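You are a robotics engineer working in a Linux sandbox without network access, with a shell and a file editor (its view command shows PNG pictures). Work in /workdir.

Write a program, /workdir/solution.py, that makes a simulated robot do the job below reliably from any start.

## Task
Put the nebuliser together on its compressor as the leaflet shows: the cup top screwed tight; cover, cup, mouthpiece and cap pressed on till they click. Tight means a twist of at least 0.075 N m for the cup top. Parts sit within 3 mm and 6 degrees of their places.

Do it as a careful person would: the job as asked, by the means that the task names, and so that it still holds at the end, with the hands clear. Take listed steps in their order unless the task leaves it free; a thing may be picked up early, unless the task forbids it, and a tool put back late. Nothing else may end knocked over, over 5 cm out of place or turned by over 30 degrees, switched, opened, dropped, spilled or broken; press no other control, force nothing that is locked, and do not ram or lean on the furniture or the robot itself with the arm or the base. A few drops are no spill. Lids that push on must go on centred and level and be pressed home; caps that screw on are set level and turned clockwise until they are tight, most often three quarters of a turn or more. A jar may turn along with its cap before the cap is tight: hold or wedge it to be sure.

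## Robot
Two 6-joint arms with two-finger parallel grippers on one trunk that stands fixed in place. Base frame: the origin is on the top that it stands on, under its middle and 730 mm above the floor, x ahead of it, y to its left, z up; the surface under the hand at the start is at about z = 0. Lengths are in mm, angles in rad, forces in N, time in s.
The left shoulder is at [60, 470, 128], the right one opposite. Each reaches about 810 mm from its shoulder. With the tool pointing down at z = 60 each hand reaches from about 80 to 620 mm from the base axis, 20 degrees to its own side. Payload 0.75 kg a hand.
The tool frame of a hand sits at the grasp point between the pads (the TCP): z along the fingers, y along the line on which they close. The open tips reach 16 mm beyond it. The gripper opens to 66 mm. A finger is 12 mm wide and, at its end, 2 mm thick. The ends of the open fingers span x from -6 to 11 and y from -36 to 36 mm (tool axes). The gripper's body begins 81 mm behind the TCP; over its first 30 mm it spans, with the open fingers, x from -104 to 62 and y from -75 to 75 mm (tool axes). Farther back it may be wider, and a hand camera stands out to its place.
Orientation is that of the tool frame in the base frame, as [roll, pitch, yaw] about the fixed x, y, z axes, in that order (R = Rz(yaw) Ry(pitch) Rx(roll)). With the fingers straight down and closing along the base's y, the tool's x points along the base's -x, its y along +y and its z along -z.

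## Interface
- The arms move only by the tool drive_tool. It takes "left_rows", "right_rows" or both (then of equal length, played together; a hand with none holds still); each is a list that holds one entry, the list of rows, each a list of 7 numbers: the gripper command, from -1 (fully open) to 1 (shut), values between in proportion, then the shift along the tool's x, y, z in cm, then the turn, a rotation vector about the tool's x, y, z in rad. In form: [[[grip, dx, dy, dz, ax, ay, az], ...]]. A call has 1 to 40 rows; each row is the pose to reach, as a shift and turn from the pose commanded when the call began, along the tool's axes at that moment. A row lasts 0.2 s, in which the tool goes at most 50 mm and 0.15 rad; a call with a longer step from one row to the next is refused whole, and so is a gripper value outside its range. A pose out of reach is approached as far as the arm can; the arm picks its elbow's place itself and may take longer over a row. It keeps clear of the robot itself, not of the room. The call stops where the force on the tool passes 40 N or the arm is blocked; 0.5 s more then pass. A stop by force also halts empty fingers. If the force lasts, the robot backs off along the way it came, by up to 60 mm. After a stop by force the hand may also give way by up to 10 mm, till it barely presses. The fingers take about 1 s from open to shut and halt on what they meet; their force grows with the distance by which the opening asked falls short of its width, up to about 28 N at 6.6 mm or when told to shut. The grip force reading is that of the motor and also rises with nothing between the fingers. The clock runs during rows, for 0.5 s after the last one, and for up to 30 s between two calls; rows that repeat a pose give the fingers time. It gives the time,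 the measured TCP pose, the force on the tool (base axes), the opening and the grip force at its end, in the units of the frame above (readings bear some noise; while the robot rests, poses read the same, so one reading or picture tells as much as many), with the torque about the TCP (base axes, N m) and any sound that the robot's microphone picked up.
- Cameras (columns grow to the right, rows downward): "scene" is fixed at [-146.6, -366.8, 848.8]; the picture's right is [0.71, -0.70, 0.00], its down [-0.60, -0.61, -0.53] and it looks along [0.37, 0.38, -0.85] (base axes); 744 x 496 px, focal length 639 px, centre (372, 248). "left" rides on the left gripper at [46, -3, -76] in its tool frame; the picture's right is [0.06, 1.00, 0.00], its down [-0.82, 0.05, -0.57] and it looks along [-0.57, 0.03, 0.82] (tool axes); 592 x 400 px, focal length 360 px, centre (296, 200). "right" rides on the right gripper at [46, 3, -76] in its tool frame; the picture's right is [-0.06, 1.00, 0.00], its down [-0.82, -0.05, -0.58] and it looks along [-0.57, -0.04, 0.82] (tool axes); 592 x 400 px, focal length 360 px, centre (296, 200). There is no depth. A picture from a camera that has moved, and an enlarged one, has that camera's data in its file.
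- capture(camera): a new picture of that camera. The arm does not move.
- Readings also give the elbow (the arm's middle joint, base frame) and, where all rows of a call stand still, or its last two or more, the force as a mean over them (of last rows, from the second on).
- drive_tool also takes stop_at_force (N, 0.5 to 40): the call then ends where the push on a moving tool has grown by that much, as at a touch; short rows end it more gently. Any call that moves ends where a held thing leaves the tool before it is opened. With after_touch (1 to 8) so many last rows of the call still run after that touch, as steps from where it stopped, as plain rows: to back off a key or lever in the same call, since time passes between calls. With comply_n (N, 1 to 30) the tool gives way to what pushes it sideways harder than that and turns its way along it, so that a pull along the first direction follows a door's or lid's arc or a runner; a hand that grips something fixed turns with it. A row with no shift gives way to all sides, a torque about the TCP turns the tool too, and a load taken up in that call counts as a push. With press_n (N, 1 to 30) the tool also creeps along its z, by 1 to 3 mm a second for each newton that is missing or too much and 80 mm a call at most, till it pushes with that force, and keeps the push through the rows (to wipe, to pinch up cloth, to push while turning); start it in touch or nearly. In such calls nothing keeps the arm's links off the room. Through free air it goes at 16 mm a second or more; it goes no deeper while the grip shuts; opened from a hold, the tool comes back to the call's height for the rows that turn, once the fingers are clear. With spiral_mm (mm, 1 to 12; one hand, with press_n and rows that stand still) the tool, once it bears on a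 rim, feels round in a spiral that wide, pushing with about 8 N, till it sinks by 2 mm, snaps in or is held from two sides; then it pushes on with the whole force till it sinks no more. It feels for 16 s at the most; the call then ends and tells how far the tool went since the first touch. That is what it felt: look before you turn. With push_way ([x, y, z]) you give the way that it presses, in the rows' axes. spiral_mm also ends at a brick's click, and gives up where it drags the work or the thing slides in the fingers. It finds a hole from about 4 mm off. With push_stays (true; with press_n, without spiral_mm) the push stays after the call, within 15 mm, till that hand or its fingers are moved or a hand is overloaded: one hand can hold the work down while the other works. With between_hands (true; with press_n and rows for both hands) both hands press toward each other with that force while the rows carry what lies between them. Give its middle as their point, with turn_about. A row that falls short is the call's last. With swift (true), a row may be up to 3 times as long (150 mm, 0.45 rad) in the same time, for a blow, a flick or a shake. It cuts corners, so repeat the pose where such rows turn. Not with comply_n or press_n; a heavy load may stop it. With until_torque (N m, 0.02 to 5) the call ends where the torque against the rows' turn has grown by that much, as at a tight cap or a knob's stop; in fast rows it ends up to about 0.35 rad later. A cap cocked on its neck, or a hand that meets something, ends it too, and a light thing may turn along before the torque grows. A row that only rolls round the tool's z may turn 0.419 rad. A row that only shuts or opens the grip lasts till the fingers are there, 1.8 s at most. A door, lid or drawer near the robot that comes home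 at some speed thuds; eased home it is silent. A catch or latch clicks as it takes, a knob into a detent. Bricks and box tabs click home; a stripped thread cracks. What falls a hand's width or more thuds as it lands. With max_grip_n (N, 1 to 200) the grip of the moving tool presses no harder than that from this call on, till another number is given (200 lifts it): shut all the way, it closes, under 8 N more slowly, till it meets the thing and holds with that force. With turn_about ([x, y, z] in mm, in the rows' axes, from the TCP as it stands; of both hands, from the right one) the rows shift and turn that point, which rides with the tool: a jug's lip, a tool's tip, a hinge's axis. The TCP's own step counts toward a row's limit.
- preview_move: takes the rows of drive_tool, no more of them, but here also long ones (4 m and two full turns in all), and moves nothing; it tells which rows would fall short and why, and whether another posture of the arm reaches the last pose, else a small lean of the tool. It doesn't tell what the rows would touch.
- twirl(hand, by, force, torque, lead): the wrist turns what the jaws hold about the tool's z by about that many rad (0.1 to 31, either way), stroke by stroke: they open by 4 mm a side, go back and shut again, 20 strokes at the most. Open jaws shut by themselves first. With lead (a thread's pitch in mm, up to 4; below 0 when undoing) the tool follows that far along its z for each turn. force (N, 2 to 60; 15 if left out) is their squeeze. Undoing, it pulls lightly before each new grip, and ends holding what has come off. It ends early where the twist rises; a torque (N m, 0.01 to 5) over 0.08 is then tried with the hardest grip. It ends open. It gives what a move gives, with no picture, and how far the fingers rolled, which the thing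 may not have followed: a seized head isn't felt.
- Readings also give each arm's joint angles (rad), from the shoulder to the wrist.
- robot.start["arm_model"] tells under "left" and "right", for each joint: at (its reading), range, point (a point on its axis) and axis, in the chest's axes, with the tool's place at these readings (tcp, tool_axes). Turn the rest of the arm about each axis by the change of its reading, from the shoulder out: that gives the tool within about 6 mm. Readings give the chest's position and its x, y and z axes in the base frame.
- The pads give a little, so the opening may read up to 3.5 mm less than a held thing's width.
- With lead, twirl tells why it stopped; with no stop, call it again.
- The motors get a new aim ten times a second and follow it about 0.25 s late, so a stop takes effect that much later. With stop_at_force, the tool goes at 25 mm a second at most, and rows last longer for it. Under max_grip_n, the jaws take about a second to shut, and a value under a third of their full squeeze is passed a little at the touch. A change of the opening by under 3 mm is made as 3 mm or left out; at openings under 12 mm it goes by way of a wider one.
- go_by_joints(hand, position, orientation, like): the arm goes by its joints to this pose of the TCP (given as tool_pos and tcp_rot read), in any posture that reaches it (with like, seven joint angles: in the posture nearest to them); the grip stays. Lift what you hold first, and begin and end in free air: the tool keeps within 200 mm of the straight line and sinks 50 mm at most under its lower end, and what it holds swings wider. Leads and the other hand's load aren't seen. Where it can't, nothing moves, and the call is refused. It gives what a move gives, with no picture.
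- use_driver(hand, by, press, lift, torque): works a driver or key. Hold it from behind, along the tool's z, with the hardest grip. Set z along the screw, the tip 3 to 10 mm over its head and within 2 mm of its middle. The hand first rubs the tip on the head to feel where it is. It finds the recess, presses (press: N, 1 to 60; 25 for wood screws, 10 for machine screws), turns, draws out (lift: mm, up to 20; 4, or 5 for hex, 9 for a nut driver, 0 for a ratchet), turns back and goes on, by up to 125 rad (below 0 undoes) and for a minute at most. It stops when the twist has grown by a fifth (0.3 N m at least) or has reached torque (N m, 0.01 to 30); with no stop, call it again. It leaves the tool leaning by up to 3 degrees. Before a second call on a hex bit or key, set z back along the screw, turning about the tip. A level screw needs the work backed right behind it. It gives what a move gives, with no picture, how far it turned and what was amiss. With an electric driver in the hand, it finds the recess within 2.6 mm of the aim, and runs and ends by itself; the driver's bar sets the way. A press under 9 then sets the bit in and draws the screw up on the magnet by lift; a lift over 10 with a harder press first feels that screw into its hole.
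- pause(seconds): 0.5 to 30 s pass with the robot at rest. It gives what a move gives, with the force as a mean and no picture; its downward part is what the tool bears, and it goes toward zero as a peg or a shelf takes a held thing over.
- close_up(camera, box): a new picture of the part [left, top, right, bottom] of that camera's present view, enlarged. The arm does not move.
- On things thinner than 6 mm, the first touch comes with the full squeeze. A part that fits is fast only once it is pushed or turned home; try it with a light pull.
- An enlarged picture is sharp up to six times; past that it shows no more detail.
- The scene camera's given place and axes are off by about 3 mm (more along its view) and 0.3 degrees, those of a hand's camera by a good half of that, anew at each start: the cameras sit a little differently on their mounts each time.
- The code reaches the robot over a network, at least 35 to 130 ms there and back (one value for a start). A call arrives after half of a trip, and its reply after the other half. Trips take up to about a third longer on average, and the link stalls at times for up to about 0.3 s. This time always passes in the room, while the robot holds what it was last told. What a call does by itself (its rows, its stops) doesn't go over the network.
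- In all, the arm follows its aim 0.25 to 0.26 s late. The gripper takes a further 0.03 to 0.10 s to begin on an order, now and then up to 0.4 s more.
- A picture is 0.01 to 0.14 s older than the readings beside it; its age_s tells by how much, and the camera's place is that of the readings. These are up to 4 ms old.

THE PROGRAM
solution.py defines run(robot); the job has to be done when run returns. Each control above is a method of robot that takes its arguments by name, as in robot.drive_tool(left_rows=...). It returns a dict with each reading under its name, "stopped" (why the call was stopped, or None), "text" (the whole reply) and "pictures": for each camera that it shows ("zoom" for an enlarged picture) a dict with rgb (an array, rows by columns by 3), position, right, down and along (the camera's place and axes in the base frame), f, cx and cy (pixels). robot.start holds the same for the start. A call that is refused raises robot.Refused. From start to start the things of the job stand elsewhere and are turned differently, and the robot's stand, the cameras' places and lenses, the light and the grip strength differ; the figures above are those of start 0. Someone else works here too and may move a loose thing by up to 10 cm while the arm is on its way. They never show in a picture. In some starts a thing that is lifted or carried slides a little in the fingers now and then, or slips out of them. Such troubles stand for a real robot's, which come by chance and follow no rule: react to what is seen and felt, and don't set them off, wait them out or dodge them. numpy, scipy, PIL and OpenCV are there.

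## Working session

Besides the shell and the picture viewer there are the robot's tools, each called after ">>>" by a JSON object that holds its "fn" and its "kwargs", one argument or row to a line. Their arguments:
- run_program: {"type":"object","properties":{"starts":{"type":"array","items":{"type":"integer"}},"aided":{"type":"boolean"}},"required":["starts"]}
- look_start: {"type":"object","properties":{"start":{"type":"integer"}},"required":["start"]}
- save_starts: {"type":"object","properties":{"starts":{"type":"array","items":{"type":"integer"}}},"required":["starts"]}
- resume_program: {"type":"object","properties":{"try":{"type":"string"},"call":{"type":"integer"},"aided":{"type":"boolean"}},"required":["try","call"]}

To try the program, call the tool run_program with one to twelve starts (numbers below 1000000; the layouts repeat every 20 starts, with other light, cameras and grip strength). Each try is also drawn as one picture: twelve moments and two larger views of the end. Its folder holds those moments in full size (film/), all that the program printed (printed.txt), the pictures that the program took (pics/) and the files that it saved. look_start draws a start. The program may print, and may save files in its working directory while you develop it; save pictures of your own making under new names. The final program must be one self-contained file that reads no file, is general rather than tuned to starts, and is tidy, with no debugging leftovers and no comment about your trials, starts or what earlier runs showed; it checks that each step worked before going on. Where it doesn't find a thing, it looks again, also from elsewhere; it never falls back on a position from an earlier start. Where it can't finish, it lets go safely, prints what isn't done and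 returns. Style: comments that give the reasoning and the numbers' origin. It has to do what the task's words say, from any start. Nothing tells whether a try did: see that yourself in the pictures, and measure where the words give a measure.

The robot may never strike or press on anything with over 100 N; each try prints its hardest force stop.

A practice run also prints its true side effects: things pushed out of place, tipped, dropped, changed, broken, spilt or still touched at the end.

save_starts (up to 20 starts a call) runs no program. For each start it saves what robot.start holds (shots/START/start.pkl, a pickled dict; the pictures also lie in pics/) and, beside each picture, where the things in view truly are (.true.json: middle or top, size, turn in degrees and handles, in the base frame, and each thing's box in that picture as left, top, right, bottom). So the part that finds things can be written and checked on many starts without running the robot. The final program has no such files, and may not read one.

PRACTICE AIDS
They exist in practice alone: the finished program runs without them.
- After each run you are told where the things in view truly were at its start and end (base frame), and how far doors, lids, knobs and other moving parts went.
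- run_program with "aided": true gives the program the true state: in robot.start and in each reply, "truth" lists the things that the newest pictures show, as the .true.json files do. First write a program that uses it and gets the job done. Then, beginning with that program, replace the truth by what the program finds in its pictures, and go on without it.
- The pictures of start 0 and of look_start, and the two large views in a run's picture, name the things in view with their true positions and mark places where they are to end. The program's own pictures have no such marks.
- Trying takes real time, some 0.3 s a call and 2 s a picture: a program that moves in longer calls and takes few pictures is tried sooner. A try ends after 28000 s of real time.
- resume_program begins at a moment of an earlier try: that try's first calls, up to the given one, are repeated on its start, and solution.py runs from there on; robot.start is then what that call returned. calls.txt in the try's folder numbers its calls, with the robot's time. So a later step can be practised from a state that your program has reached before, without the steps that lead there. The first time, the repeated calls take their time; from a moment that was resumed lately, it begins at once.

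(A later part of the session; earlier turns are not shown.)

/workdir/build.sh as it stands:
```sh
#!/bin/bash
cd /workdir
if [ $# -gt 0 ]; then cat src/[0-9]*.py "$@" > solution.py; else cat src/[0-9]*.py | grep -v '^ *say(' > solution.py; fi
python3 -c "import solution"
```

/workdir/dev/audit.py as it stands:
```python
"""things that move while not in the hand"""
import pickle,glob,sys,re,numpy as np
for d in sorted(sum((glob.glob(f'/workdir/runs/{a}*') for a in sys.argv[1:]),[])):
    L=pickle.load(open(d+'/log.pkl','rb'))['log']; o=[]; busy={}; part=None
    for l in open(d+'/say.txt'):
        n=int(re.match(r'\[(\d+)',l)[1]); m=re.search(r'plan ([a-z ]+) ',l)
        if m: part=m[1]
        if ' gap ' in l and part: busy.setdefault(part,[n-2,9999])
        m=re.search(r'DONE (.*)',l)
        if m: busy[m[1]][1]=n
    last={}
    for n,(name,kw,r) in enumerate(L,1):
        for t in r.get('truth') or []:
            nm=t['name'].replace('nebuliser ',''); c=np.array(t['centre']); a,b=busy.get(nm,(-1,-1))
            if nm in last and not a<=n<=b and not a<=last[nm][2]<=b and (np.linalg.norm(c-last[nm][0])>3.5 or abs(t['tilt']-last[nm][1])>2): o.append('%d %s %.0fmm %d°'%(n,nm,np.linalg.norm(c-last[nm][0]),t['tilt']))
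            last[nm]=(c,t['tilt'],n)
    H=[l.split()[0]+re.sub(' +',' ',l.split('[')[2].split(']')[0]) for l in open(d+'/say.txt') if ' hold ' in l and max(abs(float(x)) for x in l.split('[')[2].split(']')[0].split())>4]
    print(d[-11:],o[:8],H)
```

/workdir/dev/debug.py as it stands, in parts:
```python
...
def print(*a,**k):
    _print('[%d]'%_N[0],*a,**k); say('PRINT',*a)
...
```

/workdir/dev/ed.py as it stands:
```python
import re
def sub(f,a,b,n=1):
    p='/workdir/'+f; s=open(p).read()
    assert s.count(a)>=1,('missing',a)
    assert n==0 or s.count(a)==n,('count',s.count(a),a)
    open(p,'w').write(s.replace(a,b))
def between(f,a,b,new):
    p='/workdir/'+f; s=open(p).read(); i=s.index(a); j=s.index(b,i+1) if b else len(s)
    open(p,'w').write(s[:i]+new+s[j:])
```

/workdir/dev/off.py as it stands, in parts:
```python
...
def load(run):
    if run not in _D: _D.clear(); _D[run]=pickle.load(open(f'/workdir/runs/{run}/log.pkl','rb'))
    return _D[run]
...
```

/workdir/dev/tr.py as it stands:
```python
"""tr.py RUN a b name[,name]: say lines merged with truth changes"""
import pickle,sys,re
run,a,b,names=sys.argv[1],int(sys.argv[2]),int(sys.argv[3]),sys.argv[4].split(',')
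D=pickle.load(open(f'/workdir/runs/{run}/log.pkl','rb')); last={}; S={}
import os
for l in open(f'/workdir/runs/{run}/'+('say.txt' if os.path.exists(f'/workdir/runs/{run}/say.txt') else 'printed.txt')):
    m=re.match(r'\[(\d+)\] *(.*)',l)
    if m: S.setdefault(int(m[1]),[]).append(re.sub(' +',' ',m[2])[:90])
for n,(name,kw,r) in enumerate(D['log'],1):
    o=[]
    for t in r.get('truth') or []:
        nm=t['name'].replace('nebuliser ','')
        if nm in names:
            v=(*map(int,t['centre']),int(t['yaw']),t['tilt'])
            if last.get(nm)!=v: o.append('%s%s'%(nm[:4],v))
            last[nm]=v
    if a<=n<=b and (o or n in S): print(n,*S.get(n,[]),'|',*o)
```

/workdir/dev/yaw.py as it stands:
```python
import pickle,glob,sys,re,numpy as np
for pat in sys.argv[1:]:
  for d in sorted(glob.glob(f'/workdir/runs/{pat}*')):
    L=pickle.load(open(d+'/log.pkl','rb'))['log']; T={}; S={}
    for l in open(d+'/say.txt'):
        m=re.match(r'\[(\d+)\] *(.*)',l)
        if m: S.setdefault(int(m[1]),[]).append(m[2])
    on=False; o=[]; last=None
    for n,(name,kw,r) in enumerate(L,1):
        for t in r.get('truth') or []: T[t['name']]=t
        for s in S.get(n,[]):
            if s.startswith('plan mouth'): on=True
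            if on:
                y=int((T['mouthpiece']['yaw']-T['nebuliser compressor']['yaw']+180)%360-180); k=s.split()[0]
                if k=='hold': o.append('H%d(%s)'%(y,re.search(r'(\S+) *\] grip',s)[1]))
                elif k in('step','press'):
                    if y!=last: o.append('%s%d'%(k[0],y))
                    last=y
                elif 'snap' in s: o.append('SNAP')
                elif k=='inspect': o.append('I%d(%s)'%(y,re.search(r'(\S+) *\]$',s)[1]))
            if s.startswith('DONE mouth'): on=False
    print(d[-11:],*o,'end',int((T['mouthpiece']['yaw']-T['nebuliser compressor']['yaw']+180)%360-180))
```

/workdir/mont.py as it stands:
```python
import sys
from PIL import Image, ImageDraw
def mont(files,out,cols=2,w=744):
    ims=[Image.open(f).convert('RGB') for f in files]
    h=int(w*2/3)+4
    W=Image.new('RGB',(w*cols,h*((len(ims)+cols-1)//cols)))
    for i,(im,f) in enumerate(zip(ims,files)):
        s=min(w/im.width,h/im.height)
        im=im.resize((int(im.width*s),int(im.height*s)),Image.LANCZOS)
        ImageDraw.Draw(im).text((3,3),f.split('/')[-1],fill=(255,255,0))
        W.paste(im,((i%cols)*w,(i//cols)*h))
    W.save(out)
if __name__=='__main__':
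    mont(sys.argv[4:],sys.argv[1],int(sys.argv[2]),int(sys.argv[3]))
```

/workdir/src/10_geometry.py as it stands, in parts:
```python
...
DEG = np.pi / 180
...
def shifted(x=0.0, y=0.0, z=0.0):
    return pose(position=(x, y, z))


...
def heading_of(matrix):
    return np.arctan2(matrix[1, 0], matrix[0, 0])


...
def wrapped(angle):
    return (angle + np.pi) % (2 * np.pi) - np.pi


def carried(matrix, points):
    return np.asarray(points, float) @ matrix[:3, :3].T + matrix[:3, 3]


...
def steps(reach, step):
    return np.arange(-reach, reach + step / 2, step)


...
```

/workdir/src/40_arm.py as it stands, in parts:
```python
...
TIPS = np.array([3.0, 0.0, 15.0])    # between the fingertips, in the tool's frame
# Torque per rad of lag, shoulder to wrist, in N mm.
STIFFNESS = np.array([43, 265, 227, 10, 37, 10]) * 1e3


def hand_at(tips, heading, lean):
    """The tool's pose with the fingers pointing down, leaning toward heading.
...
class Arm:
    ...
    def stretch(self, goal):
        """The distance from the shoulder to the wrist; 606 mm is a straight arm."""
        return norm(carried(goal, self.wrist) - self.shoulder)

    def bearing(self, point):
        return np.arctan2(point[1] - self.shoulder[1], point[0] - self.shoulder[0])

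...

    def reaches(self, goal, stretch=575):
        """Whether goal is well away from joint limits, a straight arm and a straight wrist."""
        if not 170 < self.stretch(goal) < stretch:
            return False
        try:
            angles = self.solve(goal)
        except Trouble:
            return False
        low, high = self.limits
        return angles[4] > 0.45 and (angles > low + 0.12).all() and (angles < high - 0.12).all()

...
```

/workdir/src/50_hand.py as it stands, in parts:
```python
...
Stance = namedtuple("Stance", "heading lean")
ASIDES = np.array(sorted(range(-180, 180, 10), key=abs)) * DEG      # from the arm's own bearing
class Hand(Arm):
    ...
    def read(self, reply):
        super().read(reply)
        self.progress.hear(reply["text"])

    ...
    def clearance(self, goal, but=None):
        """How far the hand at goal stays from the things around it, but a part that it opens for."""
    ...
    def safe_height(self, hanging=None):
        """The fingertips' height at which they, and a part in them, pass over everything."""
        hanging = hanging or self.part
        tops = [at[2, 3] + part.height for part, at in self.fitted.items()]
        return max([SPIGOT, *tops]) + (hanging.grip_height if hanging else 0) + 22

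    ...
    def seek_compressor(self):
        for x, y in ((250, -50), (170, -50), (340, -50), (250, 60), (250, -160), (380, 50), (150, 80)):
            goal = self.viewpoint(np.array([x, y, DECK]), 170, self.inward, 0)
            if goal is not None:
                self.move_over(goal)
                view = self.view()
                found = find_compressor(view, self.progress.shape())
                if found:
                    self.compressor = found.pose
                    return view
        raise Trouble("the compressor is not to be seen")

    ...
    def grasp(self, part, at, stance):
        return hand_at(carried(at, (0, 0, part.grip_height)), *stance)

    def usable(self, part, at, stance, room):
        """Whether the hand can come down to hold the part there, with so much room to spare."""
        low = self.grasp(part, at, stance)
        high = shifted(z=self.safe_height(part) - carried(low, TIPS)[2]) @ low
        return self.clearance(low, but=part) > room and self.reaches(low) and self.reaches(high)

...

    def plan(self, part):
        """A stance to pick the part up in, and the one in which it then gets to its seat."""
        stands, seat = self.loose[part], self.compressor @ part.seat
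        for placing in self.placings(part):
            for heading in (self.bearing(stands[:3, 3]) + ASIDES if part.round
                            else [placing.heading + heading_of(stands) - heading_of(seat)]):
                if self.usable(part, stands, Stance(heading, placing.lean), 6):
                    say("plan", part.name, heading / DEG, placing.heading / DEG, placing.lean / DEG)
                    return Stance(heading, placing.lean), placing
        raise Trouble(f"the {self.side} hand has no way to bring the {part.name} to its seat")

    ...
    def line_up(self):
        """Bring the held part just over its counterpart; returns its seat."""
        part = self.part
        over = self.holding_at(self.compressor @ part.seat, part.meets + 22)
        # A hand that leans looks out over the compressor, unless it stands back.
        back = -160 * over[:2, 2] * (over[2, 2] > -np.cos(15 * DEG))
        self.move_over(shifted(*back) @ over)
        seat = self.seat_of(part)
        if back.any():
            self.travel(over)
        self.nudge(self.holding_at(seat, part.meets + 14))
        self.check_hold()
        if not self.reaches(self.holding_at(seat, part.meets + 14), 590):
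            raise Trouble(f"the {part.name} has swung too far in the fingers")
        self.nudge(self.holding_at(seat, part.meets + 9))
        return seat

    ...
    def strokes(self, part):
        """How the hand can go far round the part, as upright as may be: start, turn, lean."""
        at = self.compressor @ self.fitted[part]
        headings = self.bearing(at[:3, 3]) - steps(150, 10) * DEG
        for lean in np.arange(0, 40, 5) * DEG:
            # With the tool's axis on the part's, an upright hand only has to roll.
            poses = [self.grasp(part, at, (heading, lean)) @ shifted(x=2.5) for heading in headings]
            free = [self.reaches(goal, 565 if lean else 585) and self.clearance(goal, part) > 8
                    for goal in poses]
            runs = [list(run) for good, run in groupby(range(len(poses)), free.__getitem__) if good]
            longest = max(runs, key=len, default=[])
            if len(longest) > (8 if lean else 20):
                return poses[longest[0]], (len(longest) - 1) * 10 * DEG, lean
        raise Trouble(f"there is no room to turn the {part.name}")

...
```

```bash
cd /workdir && cat > /tmp/e.py <<'EOF'
exec(open('/workdir/dev/ed.py').read())
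sub('src/50_hand.py','''        for x, y in ((250, -50), (170, -50), (340, -50), (250, 60), (250, -160), (380, 50), (150, 80)):
''','''        """Look over the table between the arms, from its middle outward."""
        for y, x in product((-50, -130, 40), (250, 170, 340, 100, 420)):
''')
between('src/50_hand.py','    def usable(self','    def plan(self','''    def usable(self, part, at, stance, room, stretch=EASY_STRETCH):
        """Whether the hand can come down to hold the part there, with so much room to spare."""
        low = self.grasp(part, at, stance)
        high = shifted(z=self.safe_height(part) - carried(low, TIPS)[2]) @ low
        return (self.clearance(low, but=part) > room
                and self.reaches(low) and self.reaches(high, stretch))

    def placings(self, part):
        """The stances in which the hand can set the part in its seat, the best first."""
        seat = self.compressor @ part.seat
        # With less than 12 degrees of lean the camera would see little of a held part's foot.
        options = sorted(product(np.arange(12, 50, 4) * DEG, ASIDES),
                         key=lambda option: option[0] + 0.2 * abs(option[1]))
        for stretch, (lean, aside) in product((EASY_STRETCH, FULL_STRETCH), options):
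            stance = Stance(self.bearing(seat[:3, 3]) + aside, lean)
            # A spout that points 45 degrees to a side is hidden by a finger.
            spout_aside = abs(wrapped(heading_of(seat) - 90 * DEG - stance.heading))
            in_view = part.round or abs(spout_aside - 45 * DEG) > 14 * DEG
            if in_view and self.usable(part, seat, stance, 3, stretch):
                yield stance

''')
sub('src/40_arm.py','def reaches(self, goal, stretch=575):','def reaches(self, goal, stretch=EASY_STRETCH):')
sub('src/40_arm.py','''"""The distance from the shoulder to the wrist; 606 mm is a straight arm."""
        ''','')
sub('src/40_arm.py','''STIFFNESS = np.array([43, 265, 227, 10, 37, 10]) * 1e3
''','''STIFFNESS = np.array([43, 265, 227, 10, 37, 10]) * 1e3
# From shoulder to wrist, for fine work and for passing by; a straight arm has 606 mm.
EASY_STRETCH, FULL_STRETCH = 575, 598
''')
sub('src/50_hand.py','''            free = [self.reaches(goal, 565 if lean else 585) and self.clearance(goal, part) > 8
                    for goal in poses]
''','''            free = [self.reaches(goal, EASY_STRETCH + (-10 if lean else 10))
                    and self.stretch(raised @ goal) < FULL_STRETCH
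                    and self.clearance(goal, part) > 8 for goal in poses]
''')
sub('src/50_hand.py','''        headings = self.bearing(at[:3, 3]) - steps(150, 10) * DEG
''','''        raised = shifted(z=self.safe_height() - at[2, 3] - part.grip_height)
        headings = self.bearing(at[:3, 3]) - steps(150, 10) * DEG
''')
sub('src/50_hand.py','part.meets + 14), 590)','part.meets + 14), FULL_STRETCH)')
EOF
python3 /tmp/e.py; python3 dev/mock.py "[24,29,37,38]" extra comp | cut -c1-150 | uniq -c > /tmp/o1 & python3 dev/mock.py "[0,14,5,17,19]" stroke | cut -c1-40 > /tmp/o2; wait; cat /tmp/o1 /tmp/o2
```

```text
      1 layout 24
      1    compressor [185. -64.] -> [116.01 -94.23]
      1 With the air filter: the views of the compressor do not agree
      1 The nebuliser is put together.
      1    calls 477 21s
      1 layout 29
      1    compressor [205. -86.] -> [130.32 -95.73]
      1 With the air filter: the compressor is no longer where it was
      1 The nebuliser is put together.
      1    calls 535 23s
      1 layout 37
      1    compressor [217. -52.] -> [292.36 -17.01]
      1 The nebuliser is put together.
      1    calls 516 26s
      1 layout 38
      1    compressor [313. -75.] -> [ 388.02 -107.43]
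      1 The nebuliser is put together.
      1    calls 483 20s
layout 0
   300 stroke 5.2 0.0 47.5 [-1.4  1.6  7
   328 stroke 5.2 0.0 47.5 [-3.1  0.5  7
The nebuliser is put together.
   calls 464 18s
layout 14
   305 stroke 5.2 0.0 47.5 [-1.1 -1.9  7
   332 stroke 5.2 0.0 47.5 [ 0.5 -3.1  7
The nebuliser is put together.
   calls 491 22s
layout 5
   302 stroke 5.2 0.0 47.5 [1.7 1.4 7.4]
   330 stroke 5.2 0.0 47.5 [-0.1  3.3  7
The nebuliser is put together.
   calls 469 19s
layout 17
   315 stroke 5.2 0.0 47.5 [0.1 2.7 7.5]
   342 stroke 5.2 0.0 47.5 [-2.5  1.9  7
The nebuliser is put together.
   calls 478 19s
layout 19
   313 stroke 5.2 0.0 47.5 [-0.3  2.6  7
   341 stroke 5.2 0.0 47.5 [-2.8  1.3  7
The nebuliser is put together.
   calls 471 17s
```

```bash
cd /workdir && ./build.sh dev/debug.py; (nohup python3 dev/mock.py "range(50,120)" extra comp parts > /tmp/f1 2>&1 &); (nohup python3 dev/mock.py "range(120,190)" extra comp parts > /tmp/f2 2>&1 &)
```

```text
(no output)
```

>>> {"fn": "run_program", "kwargs": {
  "starts": [93,94,95,96,97,98,99,100,103,105,114,117],
  "aided": true
}}

```text
start 93: the program ran to its end; ended at 809 s after 577 calls; force stops 0; side effects: none; picture: runs/031_start93/film.png
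truly, at the start (base frame, mm): nebuliser compressor middle [161.0, -63.0, 49.0], turned -66.0 degrees; air filter middle [187.0, 175.0, 15.0], turned -97.0 degrees; baffle middle [297.0, 247.0, 29.0], turned -97.0 degrees; filter cover middle [202.0, 258.0, 18.0], turned -97.0 degrees; nebuliser cup middle [285.0, 168.0, 32.0], turned -97.0 degrees; cup top middle [295.0, -262.0, 27.0], turned -77.0 degrees; mouthpiece middle [276.0, -353.0, 29.0], turned -77.0 degrees; valve cap middle [192.0, -278.0, 12.0], turned -72.0 degrees; filter tray middle [244.0, 210.0, 7.0], turned -97.0 degrees; nebuliser leaflet middle [517.0, -111.0, 133.0], turned -94.0 degrees; mouthpiece tray middle [257.0, -312.0, 7.0], turned -77.0 degrees
truly, at the end (base frame, mm): nebuliser compressor middle [161.0, -63.0, 49.0], turned -67.0 degrees; baffle middle [177.0, -100.0, 134.0], turned -133.0 degrees; filter cover middle [148.0, -20.0, 94.0], turned -122.0 degrees; nebuliser cup middle [177.0, -100.0, 112.0], turned -123.0 degrees; cup top middle [177.0, -100.0, 151.0], turned 164.0 degrees; mouthpiece middle [157.0, -109.0, 181.0], turned -66.0 degrees; valve cap middle [177.0, -100.0, 204.0], turned -55.0 degrees; mouthpiece tray middle [257.0, -312.0, 7.0], turned -77.0 degrees; filter tray middle [244.0, 210.0, 7.0], turned -97.0 degrees; nebuliser leaflet middle [517.0, -111.0, 133.0], turned -94.0 degrees
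[460] With the mouthpiece: it is on its seat, but not fast
[483] With the mouthpiece: it is on its seat, but not fast
[507] With the mouthpiece: it is on its seat, but not fast
[577] The nebuliser is put together.
[577] cpu 88 wall 1094

start 94: the program ran to its end; ended at 828 s after 544 calls; force stops 1, the hardest at 40 N; side effects: none; picture: runs/031_start94/film.png
truly, at the start (base frame, mm): nebuliser compressor middle [304.0, -12.0, 49.0], turned 114.0 degrees; air filter middle [238.0, 166.0, 15.0], turned -88.0 degrees; baffle middle [336.0, 255.0, 29.0], turned -88.0 degrees; filter cover middle [240.0, 250.0, 18.0], turned -88.0 degrees; nebuliser cup middle [336.0, 175.0, 32.0], turned -88.0 degrees; cup top middle [346.0, -227.0, 27.0], turned -87.0 degrees; mouthpiece middle [310.0, -313.0, 29.0], turned -87.0 degrees; valve cap middle [241.0, -223.0, 12.0], turned -83.0 degrees; filter tray middle [289.0, 209.0, 7.0], turned -88.0 degrees; nebuliser leaflet middle [542.0, 20.0, 133.0], turned -95.0 degrees; mouthpiece tray middle [300.0, -269.0, 7.0], turned -87.0 degrees
truly, at the end (base frame, mm): nebuliser compressor middle [304.0, -11.0, 49.0], turned 114.0 degrees; filter cover middle [318.0, -54.0, 94.0], turned -101.0 degrees; nebuliser cup middle [287.0, 26.0, 112.0], turned -105.0 degrees; cup top middle [287.0, 26.0, 151.0], turned 117.0 degrees; mouthpiece middle [307.0, 34.0, 181.0], turned 113.0 degrees; valve cap middle [287.0, 26.0, 204.0], turned -50.0 degrees; mouthpiece tray middle [301.0, -269.0, 7.0], turned -87.0 degrees; filter tray middle [289.0, 209.0, 7.0], turned -88.0 degrees
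[544] The nebuliser is put together.
[544] cpu 84 wall 1042

start 95: the program ran to its end; ended at 692 s after 516 calls; force stops 1, the hardest at 40 N; side effects: none; picture: runs/031_start95/film.png
truly, at the start (base frame, mm): nebuliser compressor middle [257.0, -16.0, 49.0], turned -143.0 degrees; air filter middle [252.0, 188.0, 15.0], turned -90.0 degrees; baffle middle [353.0, 274.0, 29.0], turned -90.0 degrees; filter cover middle [257.0, 272.0, 18.0], turned -90.0 degrees; nebuliser cup middle [350.0, 194.0, 32.0], turned -90.0 degrees; cup top middle [355.0, -234.0, 27.0], turned -78.0 degrees; mouthpiece middle [333.0, -325.0, 29.0], turned -78.0 degrees; valve cap middle [251.0, -248.0, 12.0], turned -74.0 degrees; nebuliser leaflet middle [559.0, -114.0, 133.0], turned -91.0 degrees; filter tray middle [304.0, 230.0, 7.0], turned -90.0 degrees; mouthpiece tray middle [316.0, -283.0, 7.0], turned -78.0 degrees
truly, at the end (base frame, mm): nebuliser compressor middle [210.0, 10.0, 49.0], turned -137.0 degrees; baffle middle [181.0, -17.0, 134.0], turned -139.0 degrees; filter cover middle [247.0, 37.0, 94.0], turned -109.0 degrees; nebuliser cup middle [181.0, -17.0, 112.0], turned -119.0 degrees; cup top middle [181.0, -17.0, 151.0], turned 170.0 degrees; mouthpiece middle [166.0, -1.0, 181.0], turned -137.0 degrees; valve cap middle [181.0, -17.0, 204.0], turned -49.0 degrees; mouthpiece tray middle [316.0, -283.0, 7.0], turned -78.0 degrees; filter tray middle [305.0, 230.0, 7.0], turned -90.0 degrees; nebuliser leaflet middle [559.0, -114.0, 133.0], turned -91.0 degrees
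[16] With the air filter: the views of the compressor do not agree
[185] With the cup: it is on its seat, but not fast
[516] The nebuliser is put together.
[516] cpu 75 wall 970

start 96: the program ran to its end; ended at 682 s after 508 calls; force stops 0; side effects: none; picture: runs/031_start96/film.png
truly, at the start (base frame, mm): nebuliser compressor middle [306.0, -23.0, 49.0], turned -54.0 degrees; air filter middle [238.0, 171.0, 15.0], turned -96.0 degrees; baffle middle [346.0, 246.0, 29.0], turned -96.0 degrees; filter cover middle [250.0, 254.0, 18.0], turned -96.0 degrees; nebuliser cup middle [336.0, 167.0, 32.0], turned -96.0 degrees; cup top middle [345.0, -219.0, 27.0], turned -89.0 degrees; mouthpiece middle [307.0, -304.0, 29.0], turned -89.0 degrees; valve cap middle [241.0, -213.0, 12.0], turned -85.0 degrees; filter tray middle [294.0, 207.0, 7.0], turned -96.0 degrees; nebuliser leaflet middle [550.0, -70.0, 133.0], turned -98.0 degrees; mouthpiece tray middle [298.0, -260.0, 7.0], turned -89.0 degrees
truly, at the end (base frame, mm): nebuliser compressor middle [308.0, -27.0, 49.0], turned -55.0 degrees; baffle middle [331.0, -60.0, 134.0], turned -112.0 degrees; filter cover middle [287.0, 13.0, 94.0], turned -109.0 degrees; nebuliser cup middle [331.0, -60.0, 112.0], turned -110.0 degrees; cup top middle [331.0, -60.0, 151.0], turned 104.0 degrees; mouthpiece middle [313.0, -73.0, 181.0], turned -54.0 degrees; valve cap middle [331.0, -60.0, 204.0], turned -84.0 degrees; mouthpiece tray middle [298.0, -260.0, 7.0], turned -89.0 degrees; filter tray middle [294.0, 207.0, 7.0], turned -96.0 degrees; nebuliser leaflet middle [550.0, -70.0, 133.0], turned -98.0 degrees
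[508] The nebuliser is put together.
[508] cpu 66 wall 933

start 97: the program ran to its end; ended at 696 s after 465 calls; force stops 0; side effects: none; picture: runs/031_start97/film.png
truly, at the start (base frame, mm): nebuliser compressor middle [217.0, -52.0, 49.0], turned 18.0 degrees; air filter middle [219.0, 138.0, 15.0], turned -76.0 degrees; baffle middle [295.0, 246.0, 29.0], turned -76.0 degrees; filter cover middle [202.0, 220.0, 18.0], turned -76.0 degrees; nebuliser cup middle [313.0, 168.0, 32.0], turned -76.0 degrees; cup top middle [336.0, -284.0, 27.0], turned -88.0 degrees; mouthpiece middle [299.0, -370.0, 29.0], turned -88.0 degrees; valve cap middle [231.0, -280.0, 12.0], turned -84.0 degrees; filter tray middle [259.0, 191.0, 7.0], turned -76.0 degrees; nebuliser leaflet middle [522.0, 0.0, 133.0], turned -90.0 degrees; mouthpiece tray middle [289.0, -326.0, 7.0], turned -88.0 degrees
truly, at the end (base frame, mm): nebuliser compressor middle [218.0, -52.0, 49.0], turned 18.0 degrees; baffle middle [256.0, -40.0, 134.0], turned -102.0 degrees; filter cover middle [173.0, -61.0, 94.0], turned -93.0 degrees; nebuliser cup middle [256.0, -40.0, 112.0], turned -94.0 degrees; cup top middle [256.0, -40.0, 151.0], turned 154.0 degrees; mouthpiece middle [262.0, -60.0, 182.0], turned 17.0 degrees; valve cap middle [256.0, -39.0, 204.0], turned -66.0 degrees; mouthpiece tray middle [288.0, -327.0, 7.0], turned -88.0 degrees; filter tray middle [259.0, 191.0, 7.0], turned -76.0 degrees
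[465] The nebuliser is put together.
[465] cpu 84 wall 955

start 98: the program ran to its end; ended at 708 s after 468 calls; force stops 0; side effects: none; picture: runs/031_start98/film.png
truly, at the start (base frame, mm): nebuliser compressor middle [313.0, -75.0, 49.0], turned -99.0 degrees; air filter middle [313.0, 175.0, 15.0], turned -95.0 degrees; baffle middle [420.0, 252.0, 29.0], turned -95.0 degrees; filter cover middle [324.0, 258.0, 18.0], turned -95.0 degrees; nebuliser cup middle [411.0, 173.0, 32.0], turned -95.0 degrees; cup top middle [371.0, -255.0, 27.0], turned -94.0 degrees; mouthpiece middle [325.0, -336.0, 29.0], turned -94.0 degrees; valve cap middle [268.0, -239.0, 12.0], turned -90.0 degrees; filter tray middle [368.0, 212.0, 7.0], turned -95.0 degrees; mouthpiece tray middle [320.0, -291.0, 7.0], turned -94.0 degrees; nebuliser leaflet middle [609.0, -12.0, 133.0], turned -87.0 degrees
truly, at the end (base frame, mm): nebuliser compressor middle [313.0, -75.0, 49.0], turned -99.0 degrees; baffle middle [307.0, -115.0, 134.0], turned -101.0 degrees; filter cover middle [325.0, -32.0, 94.0], turned -118.0 degrees; nebuliser cup middle [307.0, -115.0, 112.0], turned -104.0 degrees; cup top middle [307.0, -115.0, 151.0], turned 107.0 degrees; mouthpiece middle [286.0, -110.0, 181.0], turned -101.0 degrees; valve cap middle [307.0, -114.0, 204.0], turned -92.0 degrees; mouthpiece tray middle [321.0, -291.0, 7.0], turned -94.0 degrees; filter tray middle [368.0, 213.0, 7.0], turned -95.0 degrees
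[468] The nebuliser is put together.
[468] cpu 87 wall 979

start 99: the program ran to its end; ended at 685 s after 463 calls; force stops 0; side effects: none; picture: runs/031_start99/film.png
truly, at the start (base frame, mm): nebuliser compressor middle [265.0, -99.0, 49.0], turned 1.0 degrees; air filter middle [289.0, 110.0, 15.0], turned -86.0 degrees; baffle middle [383.0, 202.0, 29.0], turned -86.0 degrees; filter cover middle [288.0, 195.0, 18.0], turned -86.0 degrees; nebuliser cup middle [386.0, 122.0, 32.0], turned -86.0 degrees; cup top middle [348.0, -243.0, 27.0], turned -91.0 degrees; mouthpiece middle [306.0, -326.0, 29.0], turned -91.0 degrees; valve cap middle [244.0, -232.0, 12.0], turned -87.0 degrees; mouthpiece tray middle [299.0, -282.0, 7.0], turned -91.0 degrees; filter tray middle [338.0, 156.0, 7.0], turned -86.0 degrees; nebuliser leaflet middle [560.0, -38.0, 133.0], turned -90.0 degrees
truly, at the end (base frame, mm): nebuliser compressor middle [265.0, -100.0, 49.0], turned 1.0 degrees; baffle middle [305.0, -100.0, 134.0], turned -95.0 degrees; filter cover middle [220.0, -96.0, 94.0], turned -112.0 degrees; nebuliser cup middle [305.0, -99.0, 112.0], turned -108.0 degrees; cup top middle [305.0, -99.0, 151.0], turned 137.0 degrees; mouthpiece middle [305.0, -121.0, 181.0], turned 0.0 degrees; valve cap middle [305.0, -99.0, 204.0], turned -84.0 degrees; mouthpiece tray middle [298.0, -283.0, 7.0], turned -92.0 degrees; filter tray middle [338.0, 156.0, 7.0], turned -86.0 degrees
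[463] The nebuliser is put together.
[463] cpu 73 wall 899

start 100: the program ran to its end; ended at 394 s after 280 calls; force stops 0; side effects: none; picture: runs/031_start100/film.png
truly, at the start (base frame, mm): nebuliser compressor middle [207.0, -10.0, 49.0], turned -5.0 degrees; air filter middle [243.0, 144.0, 15.0], turned -87.0 degrees; baffle middle [338.0, 235.0, 29.0], turned -87.0 degrees; filter cover middle [242.0, 228.0, 18.0], turned -87.0 degrees; nebuliser cup middle [340.0, 155.0, 32.0], turned -87.0 degrees; cup top middle [297.0, -217.0, 27.0], turned -110.0 degrees; mouthpiece middle [231.0, -282.0, 29.0], turned -110.0 degrees; valve cap middle [201.0, -174.0, 12.0], turned -105.0 degrees; nebuliser leaflet middle [518.0, -62.0, 133.0], turned -89.0 degrees; filter tray middle [292.0, 188.0, 7.0], turned -87.0 degrees; mouthpiece tray middle [238.0, -238.0, 7.0], turned -110.0 degrees
truly, at the end (base frame, mm): nebuliser compressor middle [207.0, -10.0, 49.0], turned -5.0 degrees; baffle middle [301.0, 229.0, 14.0], turned -67.0 degrees; filter cover middle [162.0, -1.0, 94.0], turned -114.0 degrees; nebuliser cup middle [247.0, -14.0, 112.0], turned -108.0 degrees; cup top middle [297.0, -217.0, 27.0], turned -110.0 degrees; mouthpiece middle [231.0, -282.0, 29.0], turned -110.0 degrees; valve cap middle [201.0, -174.0, 12.0], turned -105.0 degrees; mouthpiece tray middle [238.0, -238.0, 7.0], turned -110.0 degrees; filter tray middle [292.0, 188.0, 7.0], turned -87.0 degrees; nebuliser leaflet middle [518.0, -62.0, 133.0], turned -89.0 degrees
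[178] With the baffle: the baffle is not to be seen
[193] With the baffle: the baffle is not to be seen
[208] With the baffle: the baffle is not to be seen
[223] With the baffle: the baffle is not to be seen
[238] With the baffle: the baffle is not to be seen
[263] With the baffle: the baffle is not to be seen
[278] With the baffle: the baffle is not to be seen
[280] Not done: baffle, cup top, mouthpiece, valve cap
[280] cpu 40 wall 452

start 103: the program ran to its end; ended at 720 s after 496 calls; force stops 0; side effects: none; picture: runs/031_start103/film.png
truly, at the start (base frame, mm): nebuliser compressor middle [161.0, -5.0, 49.0], turned -119.0 degrees; air filter middle [136.0, 178.0, 15.0], turned -90.0 degrees; baffle middle [236.0, 264.0, 29.0], turned -90.0 degrees; filter cover middle [140.0, 262.0, 18.0], turned -90.0 degrees; nebuliser cup middle [234.0, 184.0, 32.0], turned -90.0 degrees; cup top middle [222.0, -182.0, 27.0], turned -90.0 degrees; mouthpiece middle [182.0, -267.0, 29.0], turned -90.0 degrees; valve cap middle [117.0, -174.0, 12.0], turned -85.0 degrees; nebuliser leaflet middle [437.0, 61.0, 133.0], turned -97.0 degrees; filter tray middle [188.0, 220.0, 7.0], turned -90.0 degrees; mouthpiece tray middle [174.0, -223.0, 7.0], turned -90.0 degrees
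truly, at the end (base frame, mm): nebuliser compressor middle [161.0, -5.0, 49.0], turned -119.0 degrees; baffle middle [141.0, -40.0, 134.0], turned -121.0 degrees; filter cover middle [186.0, 32.0, 94.0], turned -92.0 degrees; nebuliser cup middle [141.0, -40.0, 112.0], turned -112.0 degrees; cup top middle [141.0, -40.0, 151.0], turned 108.0 degrees; mouthpiece middle [122.0, -31.0, 181.0], turned -115.0 degrees; valve cap middle [142.0, -40.0, 204.0], turned -86.0 degrees; filter tray middle [188.0, 221.0, 7.0], turned -90.0 degrees; mouthpiece tray middle [174.0, -223.0, 7.0], turned -90.0 degrees; nebuliser leaflet middle [469.0, 47.0, 133.0], turned -100.0 degrees
[496] The nebuliser is put together.
[496] cpu 96 wall 1011

start 105: the program ran to its end; ended at 680 s after 483 calls; force stops 0; side effects: none; picture: runs/031_start105/film.png
truly, at the start (base frame, mm): nebuliser compressor middle [182.0, -8.0, 49.0], turned 91.0 degrees; air filter middle [149.0, 166.0, 15.0], turned -96.0 degrees; baffle middle [257.0, 242.0, 29.0], turned -96.0 degrees; filter cover middle [161.0, 249.0, 18.0], turned -96.0 degrees; nebuliser cup middle [247.0, 162.0, 32.0], turned -96.0 degrees; cup top middle [204.0, -216.0, 27.0], turned -106.0 degrees; mouthpiece middle [142.0, -285.0, 29.0], turned -106.0 degrees; valve cap middle [106.0, -178.0, 12.0], turned -102.0 degrees; nebuliser leaflet middle [472.0, 6.0, 133.0], turned -93.0 degrees; filter tray middle [204.0, 203.0, 7.0], turned -96.0 degrees; mouthpiece tray middle [147.0, -241.0, 7.0], turned -106.0 degrees
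truly, at the end (base frame, mm): nebuliser compressor middle [184.0, -12.0, 49.0], turned 89.0 degrees; baffle middle [185.0, 28.0, 134.0], turned -123.0 degrees; filter cover middle [178.0, -57.0, 94.0], turned -111.0 degrees; nebuliser cup middle [185.0, 28.0, 112.0], turned -116.0 degrees; cup top middle [185.0, 28.0, 151.0], turned 88.0 degrees; mouthpiece middle [207.0, 27.0, 181.0], turned 87.0 degrees; valve cap middle [185.0, 28.0, 204.0], turned -108.0 degrees; mouthpiece tray middle [147.0, -241.0, 7.0], turned -106.0 degrees; filter tray middle [204.0, 203.0, 7.0], turned -96.0 degrees; nebuliser leaflet middle [472.0, 6.0, 133.0], turned -93.0 degrees
[483] The nebuliser is put together.
[483] cpu 68 wall 908

start 114: the program ran to its end; ended at 748 s after 524 calls; force stops 0; side effects: none; picture: runs/031_start114/film.png
truly, at the start (base frame, mm): nebuliser compressor middle [304.0, -12.0, 49.0], turned 114.0 degrees; air filter middle [238.0, 166.0, 15.0], turned -88.0 degrees; baffle middle [336.0, 255.0, 29.0], turned -88.0 degrees; filter cover middle [240.0, 250.0, 18.0], turned -88.0 degrees; nebuliser cup middle [336.0, 175.0, 32.0], turned -88.0 degrees; cup top middle [346.0, -227.0, 27.0], turned -87.0 degrees; mouthpiece middle [310.0, -313.0, 29.0], turned -87.0 degrees; valve cap middle [241.0, -223.0, 12.0], turned -83.0 degrees; filter tray middle [289.0, 209.0, 7.0], turned -88.0 degrees; mouthpiece tray middle [300.0, -269.0, 7.0], turned -87.0 degrees; nebuliser leaflet middle [542.0, 20.0, 133.0], turned -95.0 degrees
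truly, at the end (base frame, mm): nebuliser compressor middle [303.0, -10.0, 49.0], turned 113.0 degrees; filter cover middle [316.0, -54.0, 94.0], turned -103.0 degrees; nebuliser cup middle [287.0, 26.0, 112.0], turned -105.0 degrees; cup top middle [287.0, 26.0, 151.0], turned 116.0 degrees; mouthpiece middle [307.0, 35.0, 181.0], turned 112.0 degrees; valve cap middle [287.0, 26.0, 204.0], turned -51.0 degrees; mouthpiece tray middle [301.0, -268.0, 7.0], turned -87.0 degrees; filter tray middle [289.0, 209.0, 7.0], turned -88.0 degrees
[524] The nebuliser is put together.
[524] cpu 77 wall 958

start 117: the program ran to its end; ended at 720 s after 507 calls; force stops 0; side effects: none; picture: runs/031_start117/film.png
truly, at the start (base frame, mm): nebuliser compressor middle [217.0, -52.0, 49.0], turned 18.0 degrees; air filter middle [219.0, 138.0, 15.0], turned -76.0 degrees; baffle middle [295.0, 246.0, 29.0], turned -76.0 degrees; filter cover middle [202.0, 220.0, 18.0], turned -76.0 degrees; nebuliser cup middle [313.0, 168.0, 32.0], turned -76.0 degrees; cup top middle [336.0, -284.0, 27.0], turned -88.0 degrees; mouthpiece middle [299.0, -370.0, 29.0], turned -88.0 degrees; valve cap middle [231.0, -280.0, 12.0], turned -84.0 degrees; nebuliser leaflet middle [522.0, 0.0, 133.0], turned -90.0 degrees; filter tray middle [259.0, 191.0, 7.0], turned -76.0 degrees; mouthpiece tray middle [289.0, -326.0, 7.0], turned -88.0 degrees
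truly, at the end (base frame, mm): nebuliser compressor middle [220.0, -54.0, 49.0], turned 15.0 degrees; baffle middle [258.0, -44.0, 134.0], turned -105.0 degrees; filter cover middle [175.0, -61.0, 94.0], turned -96.0 degrees; nebuliser cup middle [259.0, -44.0, 112.0], turned -87.0 degrees; cup top middle [259.0, -44.0, 151.0], turned 130.0 degrees; mouthpiece middle [264.0, -65.0, 181.0], turned 15.0 degrees; valve cap middle [259.0, -44.0, 204.0], turned -68.0 degrees; mouthpiece tray middle [289.0, -326.0, 7.0], turned -88.0 degrees; filter tray middle [259.0, 192.0, 7.0], turned -76.0 degrees
[507] The nebuliser is put together.
[507] cpu 84 wall 1020
```

```bash
cd /workdir && python3 dev/audit.py 031 | cut -c1-260; python3 dev/tr.py 031_start100 150 180 baffle | cut -c1-150;  python3 dev/yaw.py 031_start103 031_start93| cut -c1-200
```

```text
31_start100 ['20 air filter 73mm 0°', '21 air filter 9mm 0°', '22 air filter 4mm 0°', '28 baffle 40mm 90°'] []
31_start103 ['38 leaflet 33mm 0°'] []
31_start105 ['317 compressor 5mm 0°', '317 baffle 7mm 0°', '317 cup 7mm 0°'] []
31_start114 [] []
31_start117 [] ['[439]-0.53 0.42 -5.73 1.53 -0.5 -0. ']
031_start93 [] []
031_start94 [] []
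031_start95 ['11 compressor 52mm 0°'] []
031_start96 [] []
031_start97 [] []
031_start98 [] []
031_start99 [] []
150 press [ 0.21 -0.02 -0.06] [-2.6 8.8 12.6] |
151 press [ 0.12 0.07 -0.04] [-2.9 9.3 14. ] |
152 !! drive_tool ['heard: snap'] press [ 0.2 0.37 -0.98] [-0.8 4.2 17. ] |
153 end [ 0.15 -0.11 -0.2 ] True |
156 travel 0.4 True |
157 travel 0.44 True |
158 travel 1.2 True |
159 track 0.94 0.94 0.4 0.09 260 |
160 inspect cup 0.83 [ 1.43 -0.79 -0.89] [-0.82 -0.47 -0.42] DONE cup plan baffle -51.6 -70.02 12.0 |
161 travel 1.26 True |
162 travel 0.72 True |
163 spot baffle None None None |
164 travel 0.9 True |
165 travel 2.06 True |
166 spot baffle None None None |
167 travel 1.34 True |
168 spot baffle None None None |
169 travel 1.73 True |
170 spot baffle None None None |
171 travel 1.63 True |
172 spot baffle None None None |
173 travel 1.44 True |
174 spot baffle None None None |
175 travel 1.71 True |
176 spot baffle None None None |
177 travel 0.33 True |
178 spot baffle None None None PRINT With the baffle: the baffle is not to be seen |
180 travel 0.87 True |
31_start103 H2(-1.45) s4 s3 s4 s5 s4 p3 p4 SNAP I4(3.71) end 4
031_start93 H2(1.47) s0 s1 s0 p1 I1(0.18) I1(0.19) I1(0.18) I1(0.13) I1(0.08) end 1
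```

```bash
cd /workdir && python3 dev/tr.py 031_start93 395 445 mouthpiece | cut -c1-130; for f in /tmp/f1 /tmp/f2; do grep -c layout $f; uniq $f | grep -v "no longer\|do not agree" | tr '\n' ' ' | sed 's/layout/\n/g; s/  */ /g' | grep "With\|Error\|LIMIT" | cut -c1-230; done
```

```text
395 | mout(157, -110, 213, -65, 0)
396 hold 0.8 [-0.6 0.05 0.18 0.12 0.05 1.47] grip point [ 2.88 -0.25 13.23] 20.4 | mout(157, -111, 212, -65, 0)
397 | mout(157, -109, 208, -66, 0)
398 step [-0.57 0.38 24.1 ] 0.26 [0.7 1.2 4.6] | mout(157, -108, 205, -67, 0)
399 step [-0.44 0.18 21.31] 0.26 [0.6 3.3 4.6] | mout(157, -108, 202, -67, 0)
400 step [-0.06 -0.02 20.5 ] 0.18 [0.6 1.4 3.3] |
401 step [ 0.42 -0.84 16.3 ] 0.36 [0.4 3.4 4.9] | mout(156, -109, 198, -66, 0)
402 step [-0.02 -0.16 15.5 ] 0.19 [1.2 2.8 6.2] | mout(157, -108, 197, -66, 0)
403 step [ 0.45 -0.61 13.5 ] 0.3 [0.5 2.9 5.6] | mout(157, -109, 195, -66, 0)
404 step [-0.03 -0.12 13.09] 0.08 [0.8 1.2 7.8] | mout(157, -108, 195, -66, 0)
405 step [-0.29 0.57 11.98] 0.07 [0.8 2.3 9.7] | mout(157, -108, 193, -66, 0)
406 step [-0.06 0.32 9.89] 0.08 [1.5 2.6 9.1] | mout(157, -108, 191, -66, 1)
407 step [-0.25 0.4 7.69] 0.08 [ 1.5 3.6 10.1] | mout(157, -108, 189, -66, 1)
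408 roll 0.85 0.22 |
409 step [-0.31 0.56 6.18] 0.07 [ 2.2 7.6 12.1] | mout(157, -108, 187, -66, 0)
410 roll 0.87 0.05 |
411 step [-0.35 0.68 5.77] 0.34 [ 1.7 5.4 13.2] |
412 roll 0.84 0.02 |
413 step [-0.35 0.42 5.58] 0.59 [ 1.2 2.3 10.6] | mout(157, -108, 187, -67, 1)
414 roll 0.86 -0.01 |
415 step [-0.29 0.46 5.46] 0.4 [-0.7 -1.6 10.6] | mout(157, -108, 187, -67, 0)
416 roll 0.85 0.0 lowered 5.46 |
417 press [0. 0. 0.] [ 0.5 0.1 13.7] |
418 roll 0.82 -0.0 |
419 press [-0.1 -0.1 -0.79] [-0.9 -3.9 9.5] | mout(157, -109, 186, -67, 0)
420 roll 0.86 0.01 |
421 press [-0.1 -0.1 -0.89] [ 0.5 0.6 16.4] |
422 roll 0.84 0.01 |
423 press [-0.1 -0.1 -0.99] [ 1.9 0.1 17.6] |
424 roll 0.85 -0.0 |
425 press [-0.1 -0.1 -1.18] [ 1.4 1.8 20. ] |
426 roll 0.88 0.03 |
427 press [ 0.2 -0.3 -1.78] [ 1.1 3.7 21.2] | mout(157, -109, 185, -67, 0)
428 roll 0.85 -0.0 |
429 press [-0.2 -0.69 -2.87] [ 1.6 3.1 20.5] | mout(157, -109, 184, -66, 0)
430 roll 0.86 0.3 | mout(157, -109, 181, -66, 1)
431 press [-0.2 -0.39 -5.65] [ 2.5 7.5 29. ] | mout(157, -109, 181, -66, 0)
432 press [-0.19 -0.29 -5.65] [ 1.5 4.7 31.3] |
433 end [ 0.28 0.14 -0.2 ] False |
434 | mout(157, -108, 181, -66, 0)
435 | mout(157, -109, 181, -66, 0)
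436 travel 1.18 True |
437 travel 1.09 True |
438 travel 0.92 True |
439 track 0.74 0.73 0.32 0.07 425 |
440 inspect mouthpiece 0.83 [-0.39 0.6 -0.75] [ 0.02 -0.33 0.18] |
441 travel 0.95 True |
442 travel 1.2 True |
443 travel 0.89 True |
0
0
```

```bash
cd /workdir && python3 dev/tr.py 031_start100 17 36 "baffle,air filter,cup" | cut -c1-330; python3 dev/tr.py 031_start103 28 42 "leaflet,air filter" | cut -c1-150; grep "plan air" runs/031_start10[03]/say.txt; ls runs/031_start100/pics | head -30 | tr '\n' ' '
```

```text
17 travel 2.49 True |
18 spot air filter [236.88 136.99 3.96] -0.0 0.89 spot filter cover [238.39 220.81 3.91] -0.3 0.86 spot cup [333.87 148.11 3.32] -0.47 0.67 spot baffle [334.55 225.64 3.69] -0.24 0.88 plan air filter -62.03 -78.74 12.0 |
19 travel 2.02 True |
20 travel 1.66 True | air (298, 192, 15, -87, 0)
21 spot air filter [298.26 187.31 4.27] -0.01 0.91 | air (305, 198, 15, -87, 0)
22 travel 0.91 True | air (308, 201, 15, -87, 0)
23 travel 1.15 True |
24 spot air filter [303.73 192.96 4.14] -0.35 0.95 spot filter cover [238.5 220.99 3.7 ] -0.34 0.76 spot cup [334.23 148.46 3.42] -0.14 0.66 spot baffle [334.9 225.89 3.68] -0.24 0.88 plan air filter -98.66 -78.74 12.0 |
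25 travel 1.01 True |
26 travel 1.38 True |
27 spot air filter [304.48 192.61 4.58] 0.31 0.82 |
28 travel 2.13 True | baff(301, 229, 14, -67, 90)
29 travel 0.56 True |
33 at grasp 0.93 [ 0.17 -0.06 -0.19] |
35 gap 17.6 |
36 travel 1.07 True | air (308, 200, 39, -88, 0)
28 cal 0.82 [0.59 0.69 0.74 0.48] |
29 travel 1.69 True |
30 cal 0.81 [0.93 0.7 1.04 1.26 1.09] |
31 travel 1.05 True |
32 cal 0.76 [0.97 0.66 0.89 1.34 1.54 0.73] |
33 travel 0.77 True |
34 cal 0.82 [0.89 0.97 0.86 1.29 1.54 0.87 1.39] errors [-0.01 0.14 0.33 -3.6 -1.07 -3.17 -0.03 -0.13 -0.03] [-0.09 -0.02 0.41] [173.19 0.8 |
35 travel 1.57 True |
36 spot air filter [409.1 108.76 4.01] 0.1 0.63 spot filter cover [146.38 267.62 3.59] -0.45 0.73 spot cup [242.27 191.04 1.21] 2.4 0.78 spot baffle [
37 travel 1.95 True | leaf(439, 61, 133, -98, 0)
38 travel 6.21 True | leaf(469, 47, 133, -100, 0)
39 spot air filter None None None |
40 travel 1.16 True |
41 travel 0.86 True |
42 spot air filter None None None spot filter cover [146.43 267.49 3.71] 0.32 0.76 spot cup [242.32 191.07 1.53] 3.38 0.78 spot baffle [242.58 271.58 
runs/031_start100/say.txt:[18] plan air filter -62.03 -78.74 12.0
runs/031_start100/say.txt:[24] plan air filter -98.66 -78.74 12.0
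runs/031_start103/say.txt:[36] plan air filter -65.96 -72.22 12.0
runs/031_start103/say.txt:[44] plan air filter -73.4 -72.22 12.0
000_left.json 000_left.png 000_right.json 000_right.png 000_scene.json 000_scene.png 005_left.json 005_left.png 007_left.json 007_left.png 010_left.json 010_left.png 012_left.json 012_left.png 015_left.json 015_left.png 017_left.json 017_left.png 020_left.json 020_left.png 023_left.json 023_left.png 027_left.json 027_left.png 030_left.json 030_left.png 034_left.json 034_left.png 041_zoom.json 041_zoom.png 
```

```bash
cd /workdir && python3 - <<'EOF'
import pickle,numpy as np
L=pickle.load(open('/workdir/runs/031_start100/log.pkl','rb'))['log']
for n in range(23,31):
    name,kw,r=L[n-1]; print(n,name,r.get('left_tool_pos'),r.get('left_tcp_rot'),r.get('left_finger_gap'),[(t['centre'],t['tilt']) for t in r.get('truth') or [] if t['name']=='baffle'],len(kw.get('left_rows',[[]])[0]))
EOF
python3 mont.py pics/m.png 3 600 runs/031_start100/pics/02[37]_left.png runs/031_start103/o0036_airfilter.jpg
```

```text
23 drive_tool [258.8, 276.2, 244.6] [3.095, -0.251, 1.602] 66.0 [([338.0, 235.0, 29.0], 0)] 11
24 capture None None None [([338.0, 235.0, 29.0], 0)] 0
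25 drive_tool [313.5, 236.0, 132.0] [3.126, 0.148, 1.405] 66.0 [([338.0, 235.0, 29.0], 0)] 9
26 drive_tool [312.8, 235.4, 67.9] [3.128, 0.154, 1.396] 66.0 [([338.0, 235.0, 29.0], 0)] 6
27 capture None None None [([338.0, 235.0, 29.0], 0)] 0
28 drive_tool [308.7, 203.8, 46.2] [3.126, 0.157, 1.391] 37.0 [([301.0, 229.0, 14.0], 90)] 5
29 drive_tool [308.8, 201.8, 37.3] [3.124, 0.157, 1.391] 37.0 [([301.0, 229.0, 14.0], 90)] 4
30 drive_tool [308.0, 201.3, 34.7] [3.13, 0.162, 1.387] 37.0 [([301.0, 229.0, 14.0], 90)] 1
```

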